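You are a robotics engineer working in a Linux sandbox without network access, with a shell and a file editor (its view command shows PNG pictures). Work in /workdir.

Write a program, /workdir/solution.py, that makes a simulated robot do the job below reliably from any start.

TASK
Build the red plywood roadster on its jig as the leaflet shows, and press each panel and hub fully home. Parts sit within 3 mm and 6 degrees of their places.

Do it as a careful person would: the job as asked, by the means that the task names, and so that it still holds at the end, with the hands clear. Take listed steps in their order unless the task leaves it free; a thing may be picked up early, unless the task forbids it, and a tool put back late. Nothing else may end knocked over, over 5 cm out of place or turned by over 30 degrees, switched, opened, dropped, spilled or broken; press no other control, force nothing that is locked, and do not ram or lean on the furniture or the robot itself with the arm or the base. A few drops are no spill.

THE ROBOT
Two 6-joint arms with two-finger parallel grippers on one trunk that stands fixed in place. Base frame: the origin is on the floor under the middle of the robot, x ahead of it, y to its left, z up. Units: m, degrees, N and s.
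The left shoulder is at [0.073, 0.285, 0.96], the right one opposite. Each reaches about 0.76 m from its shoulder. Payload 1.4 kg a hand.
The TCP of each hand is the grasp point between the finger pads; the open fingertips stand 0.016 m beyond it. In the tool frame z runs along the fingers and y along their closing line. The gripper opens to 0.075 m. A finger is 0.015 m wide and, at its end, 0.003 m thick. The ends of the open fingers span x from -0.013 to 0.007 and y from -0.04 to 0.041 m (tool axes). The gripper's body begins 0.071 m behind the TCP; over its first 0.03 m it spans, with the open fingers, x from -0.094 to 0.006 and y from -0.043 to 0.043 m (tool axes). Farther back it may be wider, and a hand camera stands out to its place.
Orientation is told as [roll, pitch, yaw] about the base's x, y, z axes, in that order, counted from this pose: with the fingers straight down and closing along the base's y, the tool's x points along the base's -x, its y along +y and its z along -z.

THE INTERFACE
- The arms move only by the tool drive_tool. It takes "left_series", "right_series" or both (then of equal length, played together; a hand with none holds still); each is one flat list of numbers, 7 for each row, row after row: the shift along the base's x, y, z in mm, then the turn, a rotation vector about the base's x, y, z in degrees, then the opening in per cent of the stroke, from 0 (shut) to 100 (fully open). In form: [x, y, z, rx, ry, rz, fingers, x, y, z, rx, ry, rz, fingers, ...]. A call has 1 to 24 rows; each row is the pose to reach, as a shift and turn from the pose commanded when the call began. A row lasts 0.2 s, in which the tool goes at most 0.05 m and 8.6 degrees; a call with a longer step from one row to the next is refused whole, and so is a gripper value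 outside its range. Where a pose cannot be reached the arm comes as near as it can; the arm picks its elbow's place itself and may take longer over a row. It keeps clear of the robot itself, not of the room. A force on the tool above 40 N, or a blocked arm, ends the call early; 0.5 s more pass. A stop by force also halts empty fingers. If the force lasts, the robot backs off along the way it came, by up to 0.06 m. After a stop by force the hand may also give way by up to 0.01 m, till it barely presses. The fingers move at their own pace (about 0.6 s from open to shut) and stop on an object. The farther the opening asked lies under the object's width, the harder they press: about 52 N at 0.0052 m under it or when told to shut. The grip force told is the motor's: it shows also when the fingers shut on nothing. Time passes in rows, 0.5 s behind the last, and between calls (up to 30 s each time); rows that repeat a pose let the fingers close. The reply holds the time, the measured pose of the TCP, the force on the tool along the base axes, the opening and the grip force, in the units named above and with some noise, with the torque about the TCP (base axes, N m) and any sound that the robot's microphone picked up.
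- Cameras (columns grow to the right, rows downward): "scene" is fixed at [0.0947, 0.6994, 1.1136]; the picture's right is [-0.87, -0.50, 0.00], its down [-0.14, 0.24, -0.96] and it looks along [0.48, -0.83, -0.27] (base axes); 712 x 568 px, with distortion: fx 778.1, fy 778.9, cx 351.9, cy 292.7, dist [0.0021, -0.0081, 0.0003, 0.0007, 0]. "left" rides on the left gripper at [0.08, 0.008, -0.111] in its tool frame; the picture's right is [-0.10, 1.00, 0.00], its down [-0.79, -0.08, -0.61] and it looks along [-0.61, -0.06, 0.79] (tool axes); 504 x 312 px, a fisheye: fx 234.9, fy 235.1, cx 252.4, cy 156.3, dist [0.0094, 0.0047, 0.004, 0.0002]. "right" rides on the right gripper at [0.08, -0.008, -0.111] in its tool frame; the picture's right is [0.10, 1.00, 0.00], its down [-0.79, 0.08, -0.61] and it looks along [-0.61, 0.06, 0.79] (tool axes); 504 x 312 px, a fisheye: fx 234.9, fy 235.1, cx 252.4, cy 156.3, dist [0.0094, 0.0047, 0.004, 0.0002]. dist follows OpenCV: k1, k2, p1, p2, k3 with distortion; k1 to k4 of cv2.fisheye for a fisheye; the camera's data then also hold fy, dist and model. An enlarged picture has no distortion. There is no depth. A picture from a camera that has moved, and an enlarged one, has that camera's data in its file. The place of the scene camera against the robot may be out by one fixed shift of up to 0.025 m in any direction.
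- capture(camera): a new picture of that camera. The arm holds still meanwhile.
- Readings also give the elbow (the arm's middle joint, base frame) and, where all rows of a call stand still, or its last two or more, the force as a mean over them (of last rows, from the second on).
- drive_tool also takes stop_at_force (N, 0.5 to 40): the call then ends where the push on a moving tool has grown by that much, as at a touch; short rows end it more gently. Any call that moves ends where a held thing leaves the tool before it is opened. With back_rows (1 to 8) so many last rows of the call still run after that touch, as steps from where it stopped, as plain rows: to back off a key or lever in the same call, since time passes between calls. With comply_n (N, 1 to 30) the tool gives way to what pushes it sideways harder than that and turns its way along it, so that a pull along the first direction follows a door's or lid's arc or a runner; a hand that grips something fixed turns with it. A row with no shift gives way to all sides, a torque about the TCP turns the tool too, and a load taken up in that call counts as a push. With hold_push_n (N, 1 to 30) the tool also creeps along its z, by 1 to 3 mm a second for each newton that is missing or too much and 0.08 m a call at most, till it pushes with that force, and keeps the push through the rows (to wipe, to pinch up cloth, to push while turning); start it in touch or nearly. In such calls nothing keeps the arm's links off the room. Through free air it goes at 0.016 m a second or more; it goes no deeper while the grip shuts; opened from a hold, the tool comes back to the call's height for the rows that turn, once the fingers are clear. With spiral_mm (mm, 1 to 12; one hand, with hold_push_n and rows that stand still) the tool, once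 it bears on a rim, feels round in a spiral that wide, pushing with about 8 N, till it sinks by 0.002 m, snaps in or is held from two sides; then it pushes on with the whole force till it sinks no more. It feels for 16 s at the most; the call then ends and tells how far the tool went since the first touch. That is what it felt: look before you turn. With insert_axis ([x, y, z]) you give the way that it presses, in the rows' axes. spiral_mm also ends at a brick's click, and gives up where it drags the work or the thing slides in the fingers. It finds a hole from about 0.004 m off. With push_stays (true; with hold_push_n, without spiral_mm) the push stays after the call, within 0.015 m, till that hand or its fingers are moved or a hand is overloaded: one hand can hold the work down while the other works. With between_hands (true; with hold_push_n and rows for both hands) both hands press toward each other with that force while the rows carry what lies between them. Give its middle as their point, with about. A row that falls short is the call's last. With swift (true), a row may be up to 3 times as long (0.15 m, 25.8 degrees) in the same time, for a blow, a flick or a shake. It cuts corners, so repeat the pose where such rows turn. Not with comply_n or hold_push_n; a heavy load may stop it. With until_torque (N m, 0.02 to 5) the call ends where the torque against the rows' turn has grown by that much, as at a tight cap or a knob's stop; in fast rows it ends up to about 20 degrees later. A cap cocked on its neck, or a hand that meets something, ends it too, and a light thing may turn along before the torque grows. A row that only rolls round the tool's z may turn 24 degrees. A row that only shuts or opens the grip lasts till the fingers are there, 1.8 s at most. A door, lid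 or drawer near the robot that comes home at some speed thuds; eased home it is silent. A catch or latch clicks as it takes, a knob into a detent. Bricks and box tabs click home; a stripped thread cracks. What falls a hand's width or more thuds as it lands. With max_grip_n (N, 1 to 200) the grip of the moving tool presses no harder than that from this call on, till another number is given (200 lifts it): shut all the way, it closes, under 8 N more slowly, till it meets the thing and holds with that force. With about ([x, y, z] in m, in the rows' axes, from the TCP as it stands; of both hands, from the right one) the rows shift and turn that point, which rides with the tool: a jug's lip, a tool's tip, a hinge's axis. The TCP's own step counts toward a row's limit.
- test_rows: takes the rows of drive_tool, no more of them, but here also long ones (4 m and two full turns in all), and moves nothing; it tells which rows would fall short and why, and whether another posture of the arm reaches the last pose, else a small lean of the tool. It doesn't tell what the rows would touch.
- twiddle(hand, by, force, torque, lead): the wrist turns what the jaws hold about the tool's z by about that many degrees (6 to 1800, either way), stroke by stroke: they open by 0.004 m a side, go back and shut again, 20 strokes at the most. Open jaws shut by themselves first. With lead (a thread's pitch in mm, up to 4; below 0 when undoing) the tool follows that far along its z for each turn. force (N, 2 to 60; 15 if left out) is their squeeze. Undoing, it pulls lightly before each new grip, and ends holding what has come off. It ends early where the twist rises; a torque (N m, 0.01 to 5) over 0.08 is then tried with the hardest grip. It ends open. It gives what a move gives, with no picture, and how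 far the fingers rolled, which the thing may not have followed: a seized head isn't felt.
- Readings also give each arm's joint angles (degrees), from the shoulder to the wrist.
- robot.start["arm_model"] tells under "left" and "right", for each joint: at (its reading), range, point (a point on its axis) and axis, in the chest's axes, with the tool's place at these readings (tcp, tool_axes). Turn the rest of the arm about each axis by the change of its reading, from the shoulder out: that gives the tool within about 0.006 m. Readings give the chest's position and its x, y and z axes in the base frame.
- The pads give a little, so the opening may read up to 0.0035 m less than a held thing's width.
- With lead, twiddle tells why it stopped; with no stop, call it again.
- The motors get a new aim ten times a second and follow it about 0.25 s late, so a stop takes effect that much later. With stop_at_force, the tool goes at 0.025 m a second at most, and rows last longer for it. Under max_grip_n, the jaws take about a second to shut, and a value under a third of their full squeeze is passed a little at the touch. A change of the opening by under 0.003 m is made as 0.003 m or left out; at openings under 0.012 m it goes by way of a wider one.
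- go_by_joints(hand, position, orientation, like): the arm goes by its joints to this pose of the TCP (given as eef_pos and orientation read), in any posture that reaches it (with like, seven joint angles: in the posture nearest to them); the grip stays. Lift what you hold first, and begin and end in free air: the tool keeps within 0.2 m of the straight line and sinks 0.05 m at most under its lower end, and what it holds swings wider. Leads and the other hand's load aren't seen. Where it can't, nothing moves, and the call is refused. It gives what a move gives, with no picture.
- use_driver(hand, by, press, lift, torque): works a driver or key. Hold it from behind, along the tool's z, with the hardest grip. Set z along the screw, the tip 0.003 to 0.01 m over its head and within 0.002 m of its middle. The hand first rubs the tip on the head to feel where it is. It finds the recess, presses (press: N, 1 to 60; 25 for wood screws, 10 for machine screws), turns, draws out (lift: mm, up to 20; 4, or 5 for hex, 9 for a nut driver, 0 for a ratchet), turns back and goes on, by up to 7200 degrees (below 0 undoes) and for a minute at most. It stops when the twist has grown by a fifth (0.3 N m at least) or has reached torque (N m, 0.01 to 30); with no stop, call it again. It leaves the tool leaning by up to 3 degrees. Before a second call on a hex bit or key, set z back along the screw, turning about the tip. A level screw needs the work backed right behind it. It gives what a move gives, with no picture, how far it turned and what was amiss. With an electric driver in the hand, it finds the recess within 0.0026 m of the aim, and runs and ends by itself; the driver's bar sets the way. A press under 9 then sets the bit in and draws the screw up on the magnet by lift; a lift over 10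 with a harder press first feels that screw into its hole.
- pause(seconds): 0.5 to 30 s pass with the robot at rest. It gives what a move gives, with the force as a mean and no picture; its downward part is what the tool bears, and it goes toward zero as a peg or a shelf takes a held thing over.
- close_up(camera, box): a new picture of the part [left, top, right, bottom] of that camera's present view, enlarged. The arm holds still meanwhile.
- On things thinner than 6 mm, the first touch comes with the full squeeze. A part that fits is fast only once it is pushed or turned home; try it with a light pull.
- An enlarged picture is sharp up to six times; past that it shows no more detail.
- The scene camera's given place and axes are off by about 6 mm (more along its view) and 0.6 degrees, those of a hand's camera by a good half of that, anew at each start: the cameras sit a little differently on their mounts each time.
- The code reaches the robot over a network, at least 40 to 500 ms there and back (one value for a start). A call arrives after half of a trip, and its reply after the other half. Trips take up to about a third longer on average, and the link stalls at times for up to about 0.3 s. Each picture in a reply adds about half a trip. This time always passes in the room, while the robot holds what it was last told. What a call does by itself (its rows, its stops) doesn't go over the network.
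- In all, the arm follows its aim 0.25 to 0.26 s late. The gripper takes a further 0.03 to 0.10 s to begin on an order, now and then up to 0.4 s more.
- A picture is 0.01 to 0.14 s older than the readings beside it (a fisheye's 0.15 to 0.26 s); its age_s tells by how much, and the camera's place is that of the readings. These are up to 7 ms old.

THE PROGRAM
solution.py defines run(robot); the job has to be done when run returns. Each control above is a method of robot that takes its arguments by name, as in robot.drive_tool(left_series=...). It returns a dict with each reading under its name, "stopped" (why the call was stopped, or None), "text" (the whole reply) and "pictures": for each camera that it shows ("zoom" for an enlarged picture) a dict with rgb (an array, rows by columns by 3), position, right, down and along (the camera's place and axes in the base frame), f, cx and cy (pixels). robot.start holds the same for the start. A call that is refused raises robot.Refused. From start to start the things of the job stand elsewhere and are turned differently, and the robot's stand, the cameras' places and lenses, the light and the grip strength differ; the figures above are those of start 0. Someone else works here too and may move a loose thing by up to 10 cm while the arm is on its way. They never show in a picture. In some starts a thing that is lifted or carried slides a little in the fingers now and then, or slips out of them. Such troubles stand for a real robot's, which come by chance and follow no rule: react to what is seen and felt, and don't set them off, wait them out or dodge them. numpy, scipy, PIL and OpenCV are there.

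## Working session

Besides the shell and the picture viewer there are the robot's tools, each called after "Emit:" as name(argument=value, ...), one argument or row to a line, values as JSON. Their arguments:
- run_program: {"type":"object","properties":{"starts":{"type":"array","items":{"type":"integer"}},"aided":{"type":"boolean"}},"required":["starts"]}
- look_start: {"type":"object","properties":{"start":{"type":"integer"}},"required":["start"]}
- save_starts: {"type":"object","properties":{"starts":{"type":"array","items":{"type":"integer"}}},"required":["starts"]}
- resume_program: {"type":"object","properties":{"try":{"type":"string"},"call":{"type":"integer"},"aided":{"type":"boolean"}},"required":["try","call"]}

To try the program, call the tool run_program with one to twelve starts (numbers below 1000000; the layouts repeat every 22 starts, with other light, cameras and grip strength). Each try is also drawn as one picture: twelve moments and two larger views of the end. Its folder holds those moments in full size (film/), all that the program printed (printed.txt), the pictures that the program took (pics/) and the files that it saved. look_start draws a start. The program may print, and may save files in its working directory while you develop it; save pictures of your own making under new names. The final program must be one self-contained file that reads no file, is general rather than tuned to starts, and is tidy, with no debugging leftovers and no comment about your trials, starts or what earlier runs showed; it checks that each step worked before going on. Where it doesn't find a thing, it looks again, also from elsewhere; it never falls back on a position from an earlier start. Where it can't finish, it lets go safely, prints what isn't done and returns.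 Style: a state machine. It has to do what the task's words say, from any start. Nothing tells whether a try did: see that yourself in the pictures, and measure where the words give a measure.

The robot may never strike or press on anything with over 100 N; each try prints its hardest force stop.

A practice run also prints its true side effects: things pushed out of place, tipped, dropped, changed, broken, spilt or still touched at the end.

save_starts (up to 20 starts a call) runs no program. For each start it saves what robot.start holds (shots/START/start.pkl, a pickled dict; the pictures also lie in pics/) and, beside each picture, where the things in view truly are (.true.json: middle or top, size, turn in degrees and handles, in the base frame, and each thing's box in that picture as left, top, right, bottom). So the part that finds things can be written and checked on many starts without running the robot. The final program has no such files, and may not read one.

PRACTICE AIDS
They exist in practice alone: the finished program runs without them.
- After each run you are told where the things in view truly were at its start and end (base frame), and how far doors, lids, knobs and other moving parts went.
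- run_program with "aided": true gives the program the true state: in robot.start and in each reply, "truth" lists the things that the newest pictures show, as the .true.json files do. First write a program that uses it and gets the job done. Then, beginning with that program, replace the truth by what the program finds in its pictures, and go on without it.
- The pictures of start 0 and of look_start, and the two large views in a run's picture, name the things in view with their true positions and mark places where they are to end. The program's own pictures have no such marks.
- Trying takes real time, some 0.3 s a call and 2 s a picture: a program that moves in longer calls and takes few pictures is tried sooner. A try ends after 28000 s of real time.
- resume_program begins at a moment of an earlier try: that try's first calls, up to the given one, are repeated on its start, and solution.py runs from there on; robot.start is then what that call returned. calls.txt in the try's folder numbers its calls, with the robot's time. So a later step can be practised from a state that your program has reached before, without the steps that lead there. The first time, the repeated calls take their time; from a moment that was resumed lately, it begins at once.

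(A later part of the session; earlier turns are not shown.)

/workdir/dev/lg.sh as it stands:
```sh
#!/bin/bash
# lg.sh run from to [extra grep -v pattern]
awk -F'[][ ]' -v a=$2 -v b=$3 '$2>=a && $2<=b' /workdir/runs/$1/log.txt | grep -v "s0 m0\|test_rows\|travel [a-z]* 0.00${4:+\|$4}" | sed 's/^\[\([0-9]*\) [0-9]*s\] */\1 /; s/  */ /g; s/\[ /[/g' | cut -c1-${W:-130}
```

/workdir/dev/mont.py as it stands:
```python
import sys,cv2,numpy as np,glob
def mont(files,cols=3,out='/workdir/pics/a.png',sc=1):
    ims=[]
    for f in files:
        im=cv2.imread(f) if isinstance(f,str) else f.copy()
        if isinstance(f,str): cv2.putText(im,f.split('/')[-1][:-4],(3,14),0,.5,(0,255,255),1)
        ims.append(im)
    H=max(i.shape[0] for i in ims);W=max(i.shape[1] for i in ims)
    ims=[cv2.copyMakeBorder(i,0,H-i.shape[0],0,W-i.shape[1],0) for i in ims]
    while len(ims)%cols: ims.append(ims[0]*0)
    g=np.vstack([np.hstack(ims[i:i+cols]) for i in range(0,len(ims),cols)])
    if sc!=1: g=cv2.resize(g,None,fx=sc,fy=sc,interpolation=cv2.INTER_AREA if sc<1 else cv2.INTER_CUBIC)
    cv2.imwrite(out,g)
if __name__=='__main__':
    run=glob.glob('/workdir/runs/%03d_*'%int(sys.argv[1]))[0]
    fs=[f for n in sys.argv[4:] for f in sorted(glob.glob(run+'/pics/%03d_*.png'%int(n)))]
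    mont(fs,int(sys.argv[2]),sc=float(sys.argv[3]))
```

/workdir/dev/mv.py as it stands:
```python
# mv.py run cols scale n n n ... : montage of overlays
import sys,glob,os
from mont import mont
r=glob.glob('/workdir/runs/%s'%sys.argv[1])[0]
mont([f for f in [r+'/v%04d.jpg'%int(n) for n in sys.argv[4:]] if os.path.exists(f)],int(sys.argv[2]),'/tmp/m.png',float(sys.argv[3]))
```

View /tmp/m.png

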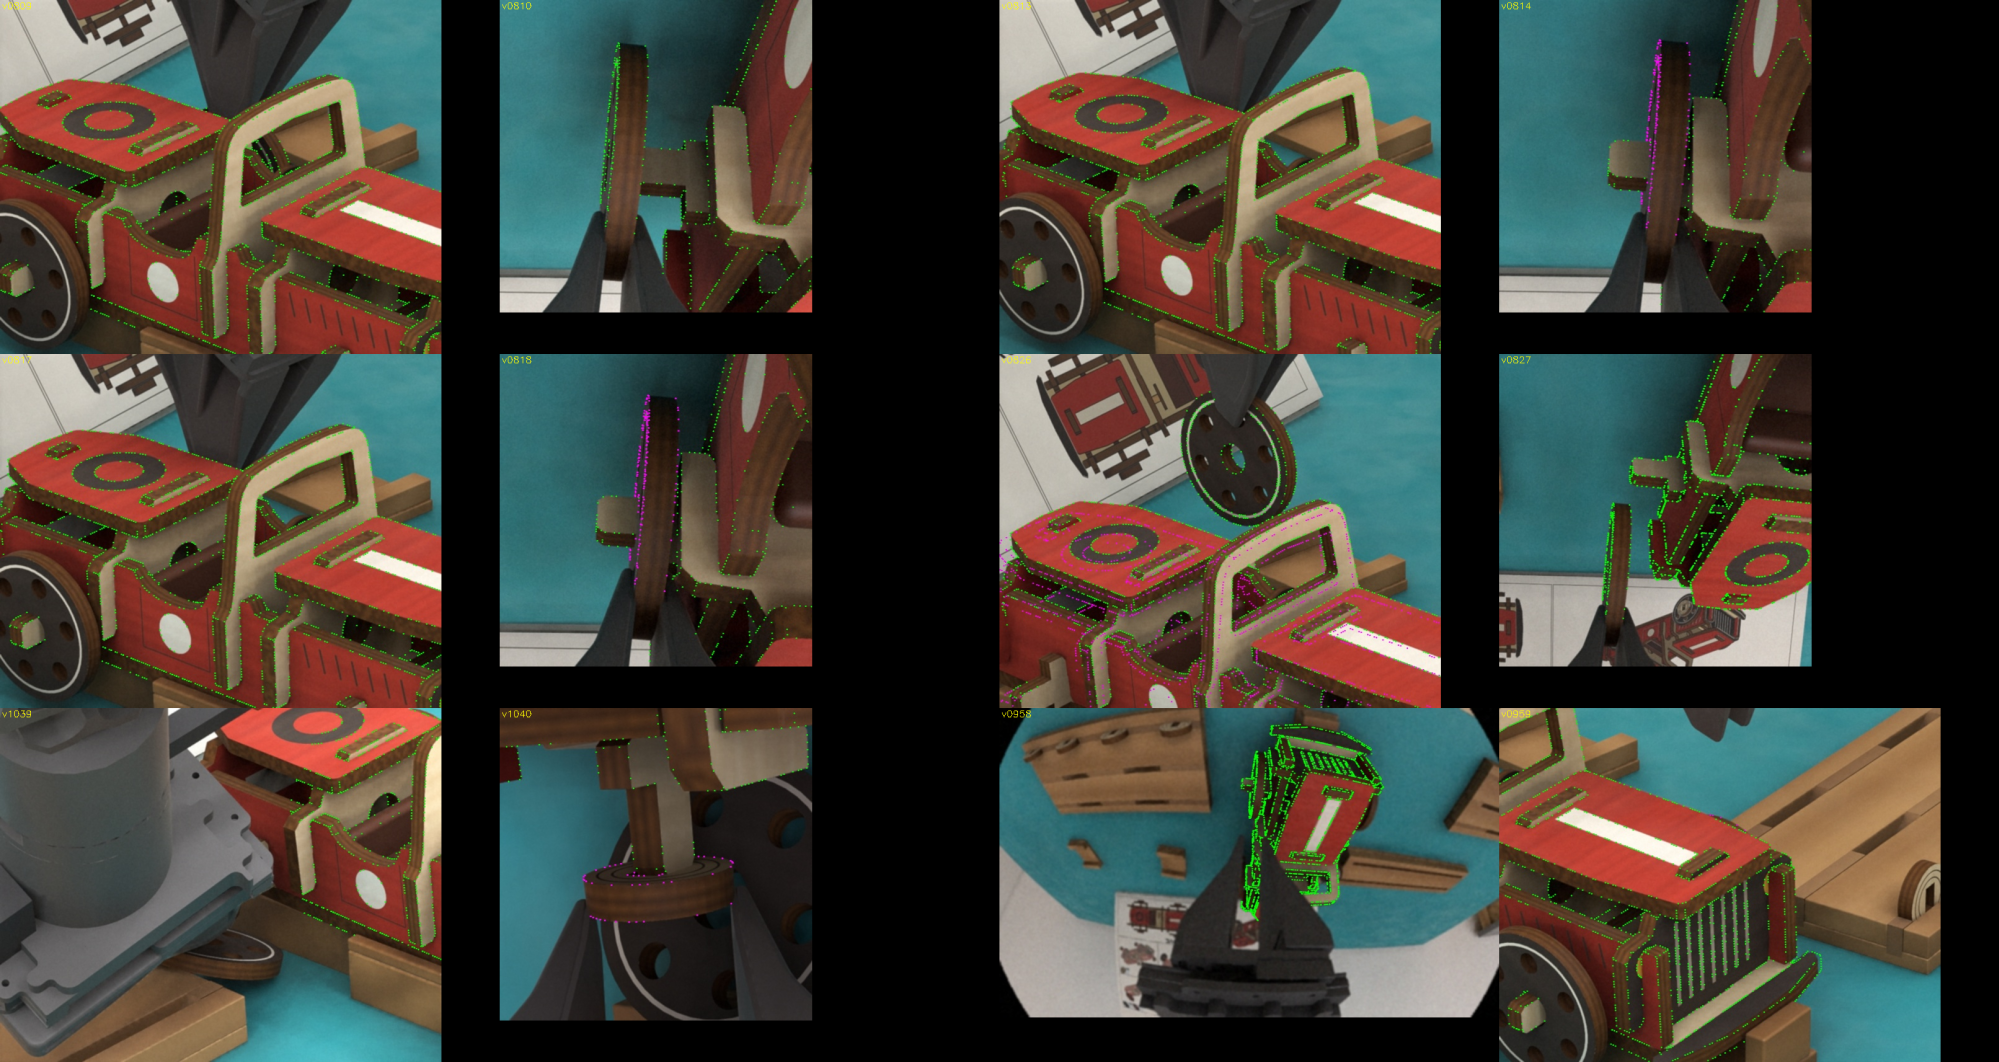

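```bash
cd /workdir && W=150 dev/lg.sh 041_start84 200 220 | head -40;  W=150 dev/lg.sh 041_start84 784 816 "see chassis" | head -40; cd dev; python3 mv.py 041_start84 4 0.62 211 212 797 798 982 983 986 987 1046 1047 1050 1051
```

```text
202 see side S q0.36 s298 m1 BAD [0. 0.1 0. -0. 0. 0. ]
202 see side Z q0.27 s117 m1 BAD [-0.6 -0.7 0.5 0.1 0.2 0.2]
202 see side S q0.36 s297 m0 BAD [-0. 0.1 0.1 0. 0.2 0.5]
202 see side Z q0.27 s117 m0 BAD [-0.6 -0.8 0.5 0.2 0.2 0.3]
204 servo r [-0.7 1. -2.6 -0.2 0.2 -0.1] -> [-0.8 -0. -0.1 0. 0.5 0.1] n 2
205 == width 5.10 6 [0.25 0.19 -0.46 -0.01 -0.37 -0.09]
210 STATE carry right side t=289
212 see side S q0.40 s578 m1 BAD [1.1 0.5 0.7 0.2 0.3 -0.6]
212 see side Z q0.39 s66 m3 BAD [1.4 0.7 -0.3 -0.4 -0. -1.3]
212 see side S q0.40 s580 m0 BAD [0.9 0.4 0.8 0.2 0.3 -0.7]
212 see side Z q0.32 s96 m6 BAD [2.6 0.4 2.2 0.5 0.7 -1.8]
212 TROUBLE Setback in carry: the side is out of sight
212 STATE recover right side t=289
212 STATE carry right side t=289
214 see side S q0.40 s584 m0 BAD [0.9 0.5 0.8 0.1 0.3 -0.8]
214 see side Z q0.30 s96 m4 BAD [2. 2.6 1.7 0.4 0.7 -1.9]
214 see side S q0.39 s590 m0 BAD [0.8 0.4 0.9 0.1 0.3 -0.8]
214 see side Z q0.31 s91 m6 BAD [2.4 0. 2.9 0.8 0.9 -1.6]
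214 TROUBLE Setback in carry: the side is out of sight
214 STATE recover right side t=289
214 STATE carry right side t=289
216 see side S q0.40 s578 m0 BAD [0.8 0.4 0.8 0.1 0.3 -0.8]
216 see side Z q0.27 s98 m3 BAD [3.2 3.2 0. -0.3 0.2 -2.6]
216 see side S q0.40 s577 m0 BAD [0.8 0.4 0.8 0.1 0.3 -0.8]
216 see side Z q0.31 s93 m3 BAD [0.1 -0.5 5.4 2. 1.7 -0.3]
216 TROUBLE Setback in carry: the side is out of sight
216 STATE recover right side t=289
784 see engine cover F q0.87 s149 m1 [-0. -0.1 0. -0. -0. -0. ]
784 see engine cover S q0.87 s397 m1 [0. 0. 0.1 0. 0. -0. ]
784 see engine cover Z q0.90 s448 m1 [-0. 0.1 0.1 -0. -0. -0. ]
784 == final engine cover True True [0. -0. 0.1 -0. -0. -0. ]
784 STATE choose engine cover t=1010
784 == windscreen 4.00 ['left', 'left']
784 STATE pick windscreen t=1010
793 see panel rack F q0.84 s172 m1 [0.5 0.5 -0.1 0.1 -0.3 -0. ]
793 see panel rack S q0.00 s404 m0 BAD [0.2 -0.2 0. -0. -0. 0. ]
793 see panel rack Z q0.72 s397 m7 [-0.6 0.1 0.2 -0.1 0.2 -0. ]
793 see windscreen F q0.79 s127 m0 [0.1 -0.2 -0.1 0.2 0.3 0.3]
793 see windscreen S q0.00 s397 m0 BAD [0.3 -0.2 0. -0. -0. 0. ]
793 see windscreen Z q0.73 s392 m2 [-0.1 0.1 -0. -0.1 0.1 -0.2]
795 servo l [-2. -1.2 -1.2 -0. 0.2 0.2] -> [0.1 0.1 -0. 0.3 -0.5 0.3] n 1
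798 see panel rack S q0.00 s336 m0 BAD [0.5 -0.3 -0. -0. -0. -0. ]
798 see panel rack Z q0.67 s358 m3 [0.1 1.5 -0.3 -0. -0.2 -0.1]
798 see panel rack Z q0.67 s358 m1 [0.1 1.6 -0.3 -0.1 -0.2 -0.2]
798 see panel rack S q0.00 s344 m1 BAD [0.9 -0.7 -0. -0. -0. 0. ]
798 see windscreen S q0.00 s337 m0 BAD [-0.1 0.1 0. 0. 0. 0. ]
798 see windscreen Z q0.67 s359 m0 [0. 0. 0. -0. -0.1 -0.1]
798 see windscreen Z q0.67 s359 m0 [0. -0. 0. -0.1 -0.2 -0.2]
798 see windscreen S q0.00 s334 m0 BAD [-0.2 0.2 0. 0. 0. 0. ]
799 servo l [0.2 0.8 -5.5 -0.2 0.2 0.1] -> [0.5 0.3 -0.2 -0. -0.3 -0.1] n 1
800 == width 0.00 69 [-0.55 -0.1 0.51 0. 0.27 0.14]
800 TROUBLE Setback in pick: the fingers missed the windscreen
800 STATE recover windscreen t=1036
803 STATE search windscreen t=1043
809 see jig F q0.67 s94 m2 [-0.7 0.6 -2.6 0.2 0.2 0. ]
809 see wheel rack F q0.82 s115 m2 [0.5 -0.1 1.2 -0.2 0. 0.1]
809 see cover stand F q0.57 s18 m0 [-0.5 3.1 -0.1 0. 0. -0.1]
809 see panel rack F q0.24 s134 m2 BAD [-1.6 -0.6 -0. -0. 0. 0.1]
809 see side rack F q0.84 s73 m0 [0.2 -0.1 0.1 0. -0. -0. ]
809 see deck stand F q0.77 s16 m3 [-4.9 5.6 -0.5 0. 0.1 -0.6]
813 see jig F q0.67 s82 m1 [-1.4 -0.3 -0.7 -0. 0.1 0.1]
813 see wheel rack F q0.76 s237 m0 [-0.4 -0.2 0. 0. -0. -0.1]
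813 see cover stand F q0.96 s27 m2 [0.9 -2.4 0. -0. -0. -0.2]
813 see panel rack F q0.33 s59 m1 BAD [0. 0.3 0.7 0.1 0. -0. ]
813 see side rack F q0.93 s40 m0 [0.1 0. 0.3 0. -0. 0. ]
813 see deck stand F q0.93 s11 m8 BAD [2.9 -5.9 0.1 -0. 0. 0. ]
816 see windscreen Z q0.40 s148 m27 BAD [19.4 -1.5 2.3 0.8 4.3 0.3]
```

View /tmp/m.png

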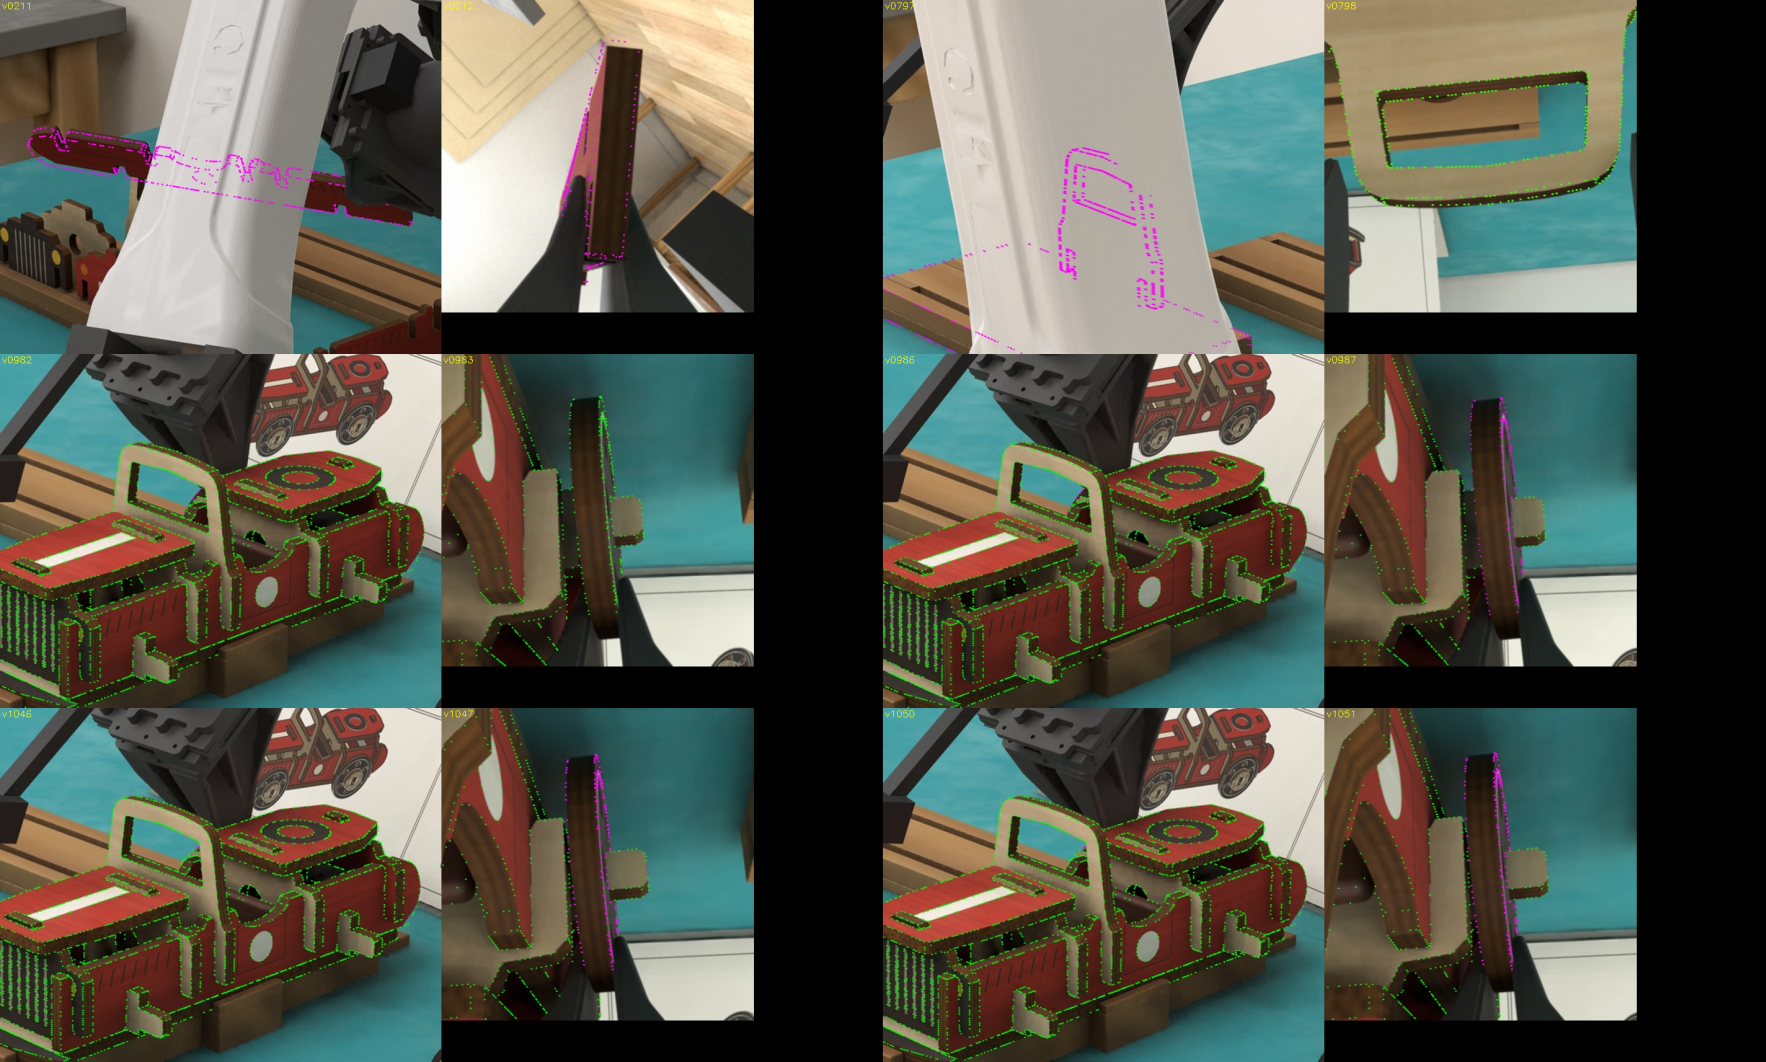

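```bash
cd /workdir && cat src/40_vision.py
```

```text
# ------------------------------------------------------------------------------------------------------------ vision

def tones(rgb):
    """Brightness and two colour ratios, on a scale that shade and colour cast only shift."""
    red, green, blue = np.moveaxis(np.log(np.maximum(rgb, 0) + 12.0), -1, 0)
    return np.stack([(red + green + blue) * 0.25, red - green, (blue - green) * 0.8], -1)


def agreement(seen, expected):
    """From 0 to 1: how well a change of tones across an edge agrees with the expected one."""
    seen_size, expected_size = norm(seen) + 1e-6, norm(expected) + 1e-6
    cosine = np.sum(seen * expected, -1) / (seen_size * expected_size)
    ratio = np.minimum(np.minimum(seen_size / expected_size * 1.8, expected_size / seen_size * 2.5), 1)
    return np.clip((cosine - 0.2) / 0.65, 0, 1) * ratio


class View:
    """A picture, with the camera that took it."""

    def __init__(self, picture, camera):
        self.camera = camera
        self.rgb = cv2.GaussianBlur(np.asarray(picture["rgb"], np.float32), (0, 0), 0.7)
        self.size = np.array(self.rgb.shape[1::-1])
        self.focal = np.array([picture["f"], picture.get("fy", picture["f"])])
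        self.centre = np.array([picture["cx"], picture["cy"]]) - 0.5
        self.bend = np.r_[np.asarray(picture["dist"])[::-1], 1] if picture.get("model") == "fisheye" else None

    def project(self, points):
        local = apply(inverse(self.camera.pose), points)
        if self.bend is None:
            return self.centre + self.focal * local[..., :2] / np.maximum(local[..., 2:], 1)
        angle = np.arctan2(norm(local[..., :2]), local[..., 2])[..., None]
        return self.centre + self.focal * unit(local[..., :2]) * angle * np.polyval(self.bend, angle ** 2)

    def rays(self, pixels):
        flat = (pixels - self.centre) / self.focal
        if self.bend is None:
            local = unit(np.c_[flat, np.ones(len(flat))])
        else:
            angle = radius = norm(flat)[:, None]
            for _ in range(5):
                angle = radius / np.polyval(self.bend, np.minimum(angle, 1.4) ** 2)
            local = np.c_[unit(flat) * np.sin(angle), np.cos(angle)]
        return local @ self.camera.pose[:3, :3].T

    def shows(self, pixels, margin=4):
        inside = (pixels > margin).all(-1) & (pixels < self.size - 1 - margin).all(-1)
        return inside if self.bend is None else inside & (norm((pixels - self.centre) / self.focal) < 1.05)

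    def sample(self, pixels, picture=None):
        pixels = pixels.astype(np.float32)
        return cv2.remap(self.rgb if picture is None else picture, pixels[..., 0], pixels[..., 1], cv2.INTER_LINEAR,
                         borderMode=cv2.BORDER_REPLICATE)


class Outline:
    """Points on the edges of some bodies that a view should show, with the change of tones expected across each."""

    def __init__(self, view, scene, bodies, gap=2.0, fine=False, cell=4):
        origin = view.camera.pose[:3, 3]
        kept = [body.shape.sharp | (not fine) for body in bodies]
        points = np.vstack([apply(body.pose, body.shape.points[keep]) for body, keep in zip(bodies, kept)])
        tangents = np.vstack([body.shape.tangents[keep] @ body.pose[:3, :3].T for body, keep in zip(bodies, kept)])
        owners = np.repeat(np.arange(len(bodies)), [keep.sum() for keep in kept])
        pixels = view.project(points)
        chosen = np.flatnonzero(view.shows(pixels))
        rays = points[chosen] - origin
        chosen = chosen[cast(scene, origin, unit(rays))[0] > norm(rays) - 0.4]
        along = view.project(points[chosen] + tangents[chosen]) - pixels[chosen]
        across = unit(along)[:, ::-1] * (1, -1)
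        keys = np.c_[pixels[chosen] // cell, np.round(np.arctan2(across[:, 1], across[:, 0]) % np.pi * 1.5)]
        first = np.unique(keys, axis=0, return_index=True)[1]
        chosen, across = chosen[first], across[first]

        offsets = np.array([-1.25, -0.4, 0.4, 1.25]) * gap
        probes = pixels[chosen, None] + offsets[:, None] * across[:, None]
        _, colour, normal, _ = cast(scene, origin, view.rays(probes.reshape(-1, 2)))
        tone = tones(shaded(colour, normal)).reshape(-1, 4, 3)
        step = tone[:, 2] - tone[:, 1]
        clutter = norm(tone[:, 0] - tone[:, 1]) + norm(tone[:, 3] - tone[:, 2])
        good = (norm(step) > 0.2) & (clutter < 0.5 * norm(step)) & (colour.reshape(-1, 4) != NOTHING).all(1)
        if not any(body.shape.slabs[0].face == HAND for body in bodies):
            good &= (colour.reshape(-1, 4) != HAND).all(1)
        chosen = chosen[good]

        self.view, self.gap = view, gap
        self.points, self.pixels, self.owners = points[chosen], pixels[chosen], owners[chosen]
        self.across, self.step = across[good], step[good]
        self.weights = np.clip(norm(self.step) / 0.7, 0, 1)
        self.slopes = np.stack([view.project(self.points + axis) - self.pixels for axis in (X, Y, Z)], -1)

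    def flow(self, pivot):
        """How each point moves in the picture when the bodies shift and turn about the pivot."""
        return np.concatenate([self.slopes, np.radians(np.cross((self.points - pivot)[:, None], self.slopes))], -1)

    def search(self, reach, count=4):
        """Finds the likeliest edges in the picture within reach of each point: their offsets and agreements."""
        margin = int(np.ceil(self.gap)) + 1
        steps = np.arange(-reach - margin, reach + margin + 1)
        line = self.pixels[:, None] + steps[:, None] * self.across[:, None]
        along = self.across[:, None, ::-1] * (1, -1)
        profile = sum(self.view.sample(line + side * along) for side in (-1, 0, 1)) / 3
        slope = norm(np.gradient(profile, axis=1))
        before, here, after = (slope[:, margin + k:len(steps) - margin + k] for k in (-1, 0, 1))
        tone, span = tones(profile), margin - 1
        seen = tone[:, margin + span:len(steps) - margin + span] - tone[:, margin - span:-margin - span]
        score = agreement(seen, self.step[:, None]) * ((here >= before) & (here > after))
        score *= self.view.shows(line[:, margin:-margin], 2)
        offset = steps[margin:-margin] + np.clip(0.5 * (after - before) / (2 * here - before - after + 1e-6), -1, 1)
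        best = np.argsort(-score, axis=1)[:, :count]
        self.offsets, self.scores = np.take_along_axis(offset, best, 1), np.take_along_axis(score, best, 1)
        return self

    def matches(self, tolerance):
        return (self.scores * np.exp(-0.5 * (self.offsets / tolerance) ** 2)).max(1)


def settle(outlines, pivot, doubt, done, start, widths):
    """The motion that brings outlines onto the edges found, given the doubt about a pose already moved by done."""
    rows = np.vstack([np.einsum("ni,nij->nj", outline.across, outline.flow(pivot)) for outline in outlines])
    offsets, scores, weights = (np.concatenate([getattr(outline, name) for outline in outlines])
                                for name in ("offsets", "scores", "weights"))
    prior, motion = np.linalg.inv(doubt), start
    worth = weights * min(0.3, 25 / weights.sum())
    for width in widths:
        misses = offsets - (rows @ motion)[:, None]
        belief = scores * np.exp(-0.5 * (misses / width) ** 2)
        belief *= (worth / (belief.sum(1) + 0.15) / (0.5 * width) ** 2)[:, None]
        information = rows.T @ (rows * belief.sum(1)[:, None]) + prior
        motion = motion + np.linalg.solve(information, rows.T @ (belief * misses).sum(1) - prior @ (motion + done))
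    misses = offsets - (rows @ motion)[:, None]
    quality = np.average((scores * np.exp(-0.5 * (misses / 1.2) ** 2)).max(1), weights=weights)
    return motion, quality, np.linalg.inv(information)


def first_guesses(outline, pivot, doubt, count):
    """Motions under which a whole outline lies on like edges of the picture, searched as wide as the doubt goes."""
    view, chosen = outline.view, np.random.default_rng(0).permutation(len(outline.pixels))[:260]
    flow, across, weights = outline.flow(pivot)[chosen], outline.across[chosen], outline.weights[chosen]
    mean = flow.mean(0)
    scatter = mean @ doubt @ mean.T
    gain = doubt @ mean.T @ np.linalg.inv(scatter)
    rest = doubt - gain @ mean @ doubt
    draws = np.random.default_rng(1).multivariate_normal(np.zeros(6), rest, 16, check_valid="ignore")
    strain = np.sqrt(np.mean(np.einsum("nij,kj->kni", flow, draws) ** 2))
    reach = 2.6 * np.sqrt(np.diag(scatter)) + 2
    stride = max(1.5, reach.max() / 18)
    draws = np.vstack([np.zeros(6), draws[:int(np.clip(8 * (strain / stride - 0.5), 0, 16))]])
    grid = np.stack(np.meshgrid(*[np.arange(-r, r + stride, stride) for r in reach]), -1).reshape(-1, 2)
    distance = np.einsum("ni,ij,nj->n", grid, np.linalg.inv(scatter + np.eye(2)), grid)
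    grid, distance = grid[distance < 9], distance[distance < 9]
    tone, span = tones(cv2.GaussianBlur(view.rgb, (0, 0), 0.45 * stride)), max(1.5, 0.9 * stride)
    found = []
    for draw in draws:
        pixels = (outline.pixels[chosen] + flow @ draw)[:, None] + grid
        seen = view.sample(pixels + span * across[:, None], tone) - view.sample(pixels - span * across[:, None], tone)
        score = weights @ agreement(seen, outline.step[chosen, None]) / weights.sum() - 0.004 * distance
        for _ in range(3):
            best = score.argmax()
            found.append((score[best], draw + gain @ grid[best]))
            score[norm(grid - grid[best]) < 2.5 * stride] = -1
    found.sort(key=lambda guess: -guess[0])
    return [motion for _, motion in found[:count]], stride


class Fit:
    """How well bodies matched a picture, on how much edge, and the doubt that is left."""

    def __init__(self, quality=0.0, support=0.0, doubt=None):
        self.quality, self.support, self.doubt, self.surprise = quality, support, doubt, 0.0


def align(views, scene, bodies, move, pivot, doubt, guesses=3):
    """Matches bodies to views. move(pose) is to displace the bodies against the cameras by that pose."""

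    def outlines(reach, fine):
        found = [Outline(view, scene, bodies, 1.5 if view.bend is not None else 2.0, fine) for view in views]
        return [outline.search(reach) for outline in found if len(outline.pixels) > 5]

    def refine(done, reach, widths, fine):
        found = outlines(reach, fine)
        if not found:
            return done, Fit()
        motion, quality, left = settle(found, pivot, doubt, done, np.zeros(6), widths)
        move(twist(motion, pivot))
        return done + motion, Fit(quality, sum(outline.weights.sum() for outline in found), left)

    found = outlines(2, False)
    if not found:
        return Fit()
    starts, stride = first_guesses(max(found, key=lambda outline: len(outline.pixels)), pivot, doubt, guesses)
    width = max(2.5, 1.3 * stride)
    trials = []
    for start in starts:
        move(twist(start, pivot))
        done, fit = refine(start, int(2.5 * width), np.geomspace(width, 1.2, 14), False)
        move(inverse(twist(done - start, pivot) @ twist(start, pivot)))
        trials.append((fit.quality - 0.004 * done @ np.linalg.solve(doubt, done), done))
        if fit.quality > 0.72:
            break
    done = max(trials, key=lambda trial: trial[0])[1]
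    move(twist(done, pivot))
    done, fit = refine(done, 6, np.geomspace(2.5, 1.0, 10), False)
    done, fit = refine(done, 3, np.geomspace(1.3, 0.8, 6), all(view.bend is None for view in views))
    fit.surprise = done @ np.linalg.solve(doubt, done)
    return fit
```

```bash
cd /workdir && cat src/80_cell.py src/50_world.py
```

```text
# -------------------------------------------------------------------------------------------------------------- cell

OUTLOOKS = [(390, 340, 1000, 0), (420, 340, 1010, 22), (400, 200, 990, 20), (430, 430, 970, 12), (480, 260, 960, 35)]
GOOD_FIT, ROOM = 0.45, 30.0


def note(*words):
    pass


def widened(points, margin):
    return np.vstack([points + sign * margin * axis for sign in (-1, 1) for axis in (X, Y, Z)])


def verdict(fits):
    """The mean quality of some matches, each counted by its support."""
    weights = np.array([min(fit.support, 300) for fit in fits])
    return weights @ [fit.quality for fit in fits] / (weights.sum() + 2)


class Cell:
    """The robot in its workplace: free travel, and looking at things."""

    def __init__(self, robot):
        self.world = World()
        self.rig = Rig(robot, self.world)
        self.found, self.contents, self.calibrated = {}, dict(POCKETS), []

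    def obstacles(self, *exempt):
        """Everything but the arms, what they hold, and some more bodies."""
        riding = [body for arm in self.rig.arms for body in arm.solids]
        return [body for body in self.world.scene if body not in riding and body not in exempt]

    def travel(self, arm, goal):
        """Takes an arm through free air to some joints, by a bow that keeps it clear, and slowly where it is narrow."""
        if slack(goal) < -3:
            raise Trouble(f"the {arm.name} arm cannot reach that far")
        obstacles = self.obstacles() + self.rig.other(arm).solids
        shares = (1 - np.cos(np.linspace(0, np.pi, int(np.abs(goal - arm.joints).max() / 2.2) + 9)))[:, None] / 2
        homeward = REST - (arm.joints + goal) / 2
        bows = [-lift * np.eye(6)[1] for lift in (0, 4, 8, 14, 22)] + [share * homeward for share in (0.4, 0.7, 1)]
        bows += [np.nan_to_num(arm.joints_for(arm.tool_at(end) @ shift(0, 0, -back)) - end)
                 for end in (goal, arm.joints) for back in (40, 90)]

        def gap(joints):
            return clearance(arm.phantom(joints, arm.width, arm.load), obstacles, ROOM)

        first, last, best = gap(arm.joints), gap(goal), (np.inf,)
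        for number in range(80):
            bow = bows[number] if number < len(bows) else best[1] + RANDOM.normal(0, (8, 8, 12, 15, 15, 20))
            ahead = np.clip((shares - 0.12) / 0.76, 0, 1) if bow.any() else shares
            path = arm.joints + ahead * (goal - arm.joints) + bow * np.minimum(1, 4 * np.minimum(shares, 1 - shares))
            lengths = norm(np.diff([arm.tool_at(joints)[:3, 3] for joints in path], axis=0))
            run = np.r_[0, np.cumsum(lengths)]
            wanted = np.minimum(first + 0.3 * run, last + 0.3 * (run[-1] - run)).clip(0, ROOM) - 3
            lack, gaps = 100.0 * (slack(path).min() < min(slack(goal), slack(arm.joints), 1) - 1), []
            for joints, want in zip(path, wanted):
                if lack < best[0]:
                    gaps.append(gap(joints))
                    lack = max(lack, (want - gaps[-1]) * (1 + 3 * (gaps[-1] < 3)))
            if lack < min(best[0], 25) and not arm.can_aim(arm.leaning(path[1:], np.sign(np.diff(path, axis=0)))):
                lack += 25
            if lack < best[0]:
                best = lack, bow, path, lengths, np.maximum(gaps[1:], 0)
            if best[0] <= 0.1 * max(number - len(bows), 0):
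                break
        lack, _, path, lengths, gaps = best
        if lack > 15 and min(np.abs(end - REST).max() for end in (arm.joints, goal)) > 4:
            self.rest(arm)
            return self.travel(arm, goal)
        if lack >= 25:
            raise Trouble(f"the {arm.name} arm finds no free way")
        note("  travel", arm.name, round(lack, 1), gaps.min().round(1))
        rows = np.r_[0, np.cumsum(np.maximum(lengths / (8 + 1.2 * gaps), np.abs(np.diff(path, axis=0)).max(1) / 5))]
        moments = np.linspace(0, rows[-1], int(rows[-1]) + 3)[1:]
        arm.glide(np.transpose([np.interp(moments, rows, joint) for joint in path.T]))

    def rest(self, arm):
        if np.abs(arm.joints - REST).max() > 4:
            self.travel(arm, REST)

    def recognise(self, views, anchor, bodies=None, least=GOOD_FIT):
        """Matches a body to views, and takes the result over if it is good."""
        fit = self.world.match(views, anchor, bodies)
        fit.quality -= 0.012 * np.clip(fit.surprise - 10, 0, 20)
        fit.good = fit.quality >= least and fit.support >= 12
        if fit.good:
            self.world.accept(fit)
        return fit

    def group(self, body):
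        return [body] + [member for member in self.world.carried(body) if member.shape is not None]

    def follow(self, views, body):
        """Matches a body with what it carries to some views; where they speak against it, once more on the guess that
        it has moved. Tells whether it was seen."""
        before = self.world.state()
        fits = [self.recognise([view], body, self.group(body)) for view in views]
        if verdict(fits) < 0.42 and max(fit.support for fit in fits) >= 25:
            after = self.world.state()
            self.world.restore(before)
            if body.carrier is None:
                self.world.blur(body, (8, 8, 0), (0, 0, 5))
            elif body.carrier.name == "tool":
                self.world.shake(body, body.carrier.pose @ shift(PINCH), (3, 0.1, 3), (1.5, 9, 1.5))
            else:
                self.world.blur(body, 2, 3)
            order = np.argsort([-fit.support for fit in fits])
            anew = [self.recognise([views[k]], body, self.group(body), 0.55) for k in order]
            if verdict(anew) > max(0.55, verdict(fits) + 0.15):
                return True
            self.world.restore(after)
        return verdict(fits) > 0.3 and any(fit.good for fit in fits)

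    def calibrate(self, arm):
        """Finds how the camera sits on its mount, from the fingers that it sees."""
        for opening, depth in ((STROKE, -30), (34, -12)):
            arm.grip(opening)
            corners = [(7, side * (opening / 2 + 8), z) for side in (-1, 1) for z in (FINGERTIP + 3, depth)]
            self.recognise([arm.view(apply(arm.tool.pose, corners))], arm.jaws, arm.hand.fingers, 0.35)
        self.calibrated.append(arm)

    def suppose(self, kind, pose):
        body = self.world.add(Body(kind, SHAPES[kind], pose), (12, 12, 0.5), (0.1, 0.1, 4))
        for name, local in self.contents[kind]:
            self.world.add(Body(name, SHAPES[name], local, body), *(STANDING if "rack" in kind else LYING))
        return body

    def mislay(self, holder):
        """Forgets where a rack or stand is, but not what is in it."""
        self.contents[holder.name] = [(part.name, part.usual) for part in self.world.carried(holder)]
        self.world.remove(self.found.pop(holder.name))

    def compare(self, view, kind, pose):
        """The better match to a view of a thing at a pose or turned half round, and the pose that this gives."""
        trials = []
        for half_turn in (0, 180):
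            body = self.suppose(kind, pose @ turn(half_turn * Z))
            fit = self.world.match([view], body, self.group(body))
            trials.append((fit, view.camera.pose @ fit.seen))
            self.world.remove(body)
        fit, seen = max(trials, key=lambda trial: trial[0].quality * min(trial[0].support, 30))
        return fit, shift(*seen[:2, 3], TABLE_HEIGHT) @ turn(heading(seen[:, 0]) * Z)

    def discover(self, arm, view, kind):
        """Looks for a thing on the table in a wide view, and makes sure of it in an enlarged one."""
        look = LOOKS[kind]
        support = look.support * (len(self.contents[kind]) + 1) / (len(POCKETS[kind]) + 1)
        for spot in places(colour_map(view, self.world.scene, look.height), look.size, look.inside, look.outside, 3):
            fit, pose = self.compare(view, kind, spot)
            if fit.quality > 0.5 and fit.support > 0.7 * support:
                corners = [(u, v, 20) for u, v in np.array(rectangle(-0.6, 0.6, -0.6, 0.6)) * look.size]
                fit, pose = self.compare(arm.view(apply(pose, corners)), kind, pose)
                note("  discover", kind, round(fit.quality, 2), round(fit.support), pose[:2, 3])
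                if fit.quality > look.quality and fit.support > 1.3 * support:
                    fit.anchor = self.found[kind] = self.suppose(kind, pose)
                    self.world.accept(fit)
                    return

    def look_out(self, arm, outlook):
        """Takes a wide view of the table from an outlook, and brings what is known up to date with it."""
        x, y, z, tilt = outlook
        self.travel(arm, arm.joints_for(shift(x, y * arm.side, z) @ turn(-tilt * Y) @ DOWN))
        arm.grip(12)
        view = arm.view()
        for body in self.found.values():
            self.recognise([view], body, self.group(body), 0.55)
        return view

    def missing(self):
        return [kind for kind in LOOKS if kind not in self.found and self.contents[kind]]

    def look_round(self):
        """Finds the jig, the racks and the stands that are missing, from as many outlooks as it takes."""
        for outlook, arm in itertools.product(OUTLOOKS, self.rig.arms[::-1]):
            if self.missing() or arm not in self.calibrated:
                view = self.look_out(arm, outlook)
                for kind in self.missing():
                    if kind == "jig" or "jig" in self.found:
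                        self.discover(arm, view, kind)
                if arm not in self.calibrated:
                    self.calibrate(arm)
        for arm in self.rig.arms:
            self.rest(arm)
        for body in self.found.values():
            points = np.vstack([member.probes for member in self.group(body)])
            self.recognise([self.rig.overseer.view(widened(points, 12))], body, self.group(body), 0.55)

    def close_views(self, points):
        """Enlarged views of some points, from all the cameras that have them in sight."""
        eyes = sorted(self.rig.arms, key=lambda arm: norm(arm.tool.pose[:3, 3] - points.mean(0))) + [self.rig.overseer]
        return [eye.view(points) for eye in eyes if eye.lens.shows(eye.lens.project(points.mean(0)), 15)]

    def confirm(self, part, poses, views):
        """Tries poses of a part against some views, and keeps the best if it fits."""
        before = self.world.state()
        trials = [(0.55, before)]
        for pose in poses:
            self.world.put(part, part.carrier, pose, 3, 7)
            fits = [self.recognise([view], part) for view in views]
            if any(fit.good for fit in fits):
                fits = [self.recognise([view], part) for view in views]
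            support = sum(fit.support for fit in fits)
            trials.append((verdict(fits) * support / (support + 10), self.world.state()))
            note("  confirm", trials[-1][0], round(support), part.middle, part.pose[2, :3])
            self.world.restore(before)
        best = max(trials, key=lambda trial: trial[0])[1]
        self.world.restore(best)
        return best is not before

    def seek(self, part, near):
        """Looks all over the table for a part that has got lost near some point, from as many outlooks as it takes."""
        far, radius = max(650, self.found["jig"].pose[0, 3] + 170), part.shape.radius
        for outlook in OUTLOOKS:
            views = [self.look_out(arm, outlook) for arm in self.rig.arms] + [self.rig.overseer.view()]
            clues, relief = [Clues(view, self.world.scene, far) for view in views], Relief(self.obstacles())
            for _ in range(4):
                for rough in stray_poses(clues, relief, part.shape, near, 250)[:1]:
                    spot = apply(rough, part.shape.middle)
                    views = self.close_views(widened(spot[None], radius + 25))
                    closer = [Clues(view, self.world.scene, far) for view in views]
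                    poses = stray_poses(closer, relief, part.shape, spot, radius + 15) if views else []
                    note("  spot", spot, len(poses))
                    if self.confirm(part, spins(part, distinct(part.shape, poses, 2 if radius < 20 else 6)), views):
                        self.lay(part, relief.laid(part))
                        return True
                    for clue in clues:
                        clue.dismiss(spot, min(radius + 6, 40))
        return False

    def lay(self, part, flat):
        """Takes a part to lie flat if it is seen nearly so."""
        off = difference(flat @ shift(part.shape.middle), part.pose @ shift(part.shape.middle))
        note("  lay", off)
        if norm(off[:3]) < 3 and norm(off[3:]) < 3 + 60 / part.shape.radius:
            self.world.put(part, self.world.table, flat)
            self.world.shake(part, shift(part.middle), (3, 3, 0.2), (0.3, 0.3, 4))
# ------------------------------------------------------------------------------------------------------------- world

class World:
    """The bodies known so far, with one covariance over the errors of their poses, each in the body's own frame."""

    def __init__(self):
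        self.bodies, self.covariance = [], np.zeros((0, 0))
        self.table = self.add(Body("table", SHAPES["table"]))

    @property
    def scene(self):
        return [body for body in self.bodies if body.shape is not None]

    def add(self, body, shifts=0, turns=0):
        self.bodies.append(body)
        self.covariance = np.pad(self.covariance, (0, 6))
        self.blur(body, shifts, turns)
        return body

    def remove(self, body):
        for child in self.carried(body):
            self.remove(child)
        self.covariance = np.delete(np.delete(self.covariance, self.rows(body), 0), self.rows(body), 1)
        self.bodies.remove(body)

    def state(self):
        return [(body, dict(vars(body))) for body in self.bodies], self.covariance.copy()

    def restore(self, state):
        for body, values in state[0]:
            vars(body).update(values)
        self.covariance = state[1].copy()

    def carried(self, carrier):
        return [body for body in self.bodies if body.carrier is carrier]

    def rows(self, body):
        start = 6 * self.bodies.index(body)
        return slice(start, start + 6)

    def blur(self, body, shifts, turns, keep=1.0):
        """Adds doubt about a body's pose along and about its own axes, keeping a share of what was known."""
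        rows = self.rows(body)
        self.covariance[rows] *= keep
        self.covariance[:, rows] *= keep
        self.covariance[rows, rows] += spread(shifts, turns)

    def shake(self, body, about, shifts, turns):
        """Adds doubt about a body's pose along and about the axes of another pose."""
        link = np.linalg.inv(body.effect(about[:3, 3]))
        self.covariance[self.rows(body), self.rows(body)] += link @ spread(shifts, turns, about) @ link.T

    def loosen(self, body, shifts, turns, keep):
        """Lets a body that wanders round its usual pose forget part of where it was."""
        body.local = moved(body.usual, keep * difference(body.local, body.usual))
        self.blur(body, *(np.sqrt(1 - keep ** 2) * np.asarray(size) for size in (shifts, turns)), keep)

    def put(self, body, carrier, pose, shifts=0.05, turns=0.05):
        body.carrier = carrier
        body.pose = pose
        self.blur(body, shifts, turns, keep=0)

    def effect(self, body, pivot):
        """How the errors of a body and its carriers move the body, as a motion about the pivot."""
        matrix = np.zeros((6, len(self.covariance)))
        while body is not None:
            matrix[:, self.rows(body)] = body.effect(pivot)
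            body = body.carrier
        return matrix

    def doubt(self, body, against, pivot):
        link = self.effect(body, pivot) - self.effect(against, pivot)
        return link @ self.covariance @ link.T + spread(0.05, 0.02), link

    def match(self, views, anchor, bodies=None):
        """Matches a body, or some that it carries, to views from one camera. Nothing is changed yet."""
        bodies, camera = bodies or [anchor], views[0].camera
        local, pivot = anchor.local, np.mean([body.middle for body in bodies], 0)

        def move(pose):
            anchor.pose = pose @ anchor.pose

        fit = align(views, self.scene, bodies, move, pivot, self.doubt(anchor, camera, pivot)[0])
        fit.anchor, fit.camera, fit.pivot, fit.seen = anchor, camera, pivot, inverse(camera.pose) @ anchor.pose
        anchor.local = local
        return fit

    def accept(self, fit):
        """Shares out what a match has shown among all the poses that were in doubt."""
        doubt, link = self.doubt(fit.anchor, fit.camera, fit.pivot)
        gain = self.covariance @ link.T @ np.linalg.inv(doubt)
        about = shift(fit.pivot)
        for _ in range(3):
            motion = difference(fit.camera.pose @ fit.seen @ inverse(fit.anchor.pose) @ about, about)
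            for body, error in zip(self.bodies, (gain @ motion).reshape(-1, 6)):
                if error.any():
                    body.correct(error)
        self.covariance -= gain @ (doubt - fit.doubt) @ gain.T
        self.covariance = (self.covariance + self.covariance.T) / 2
```

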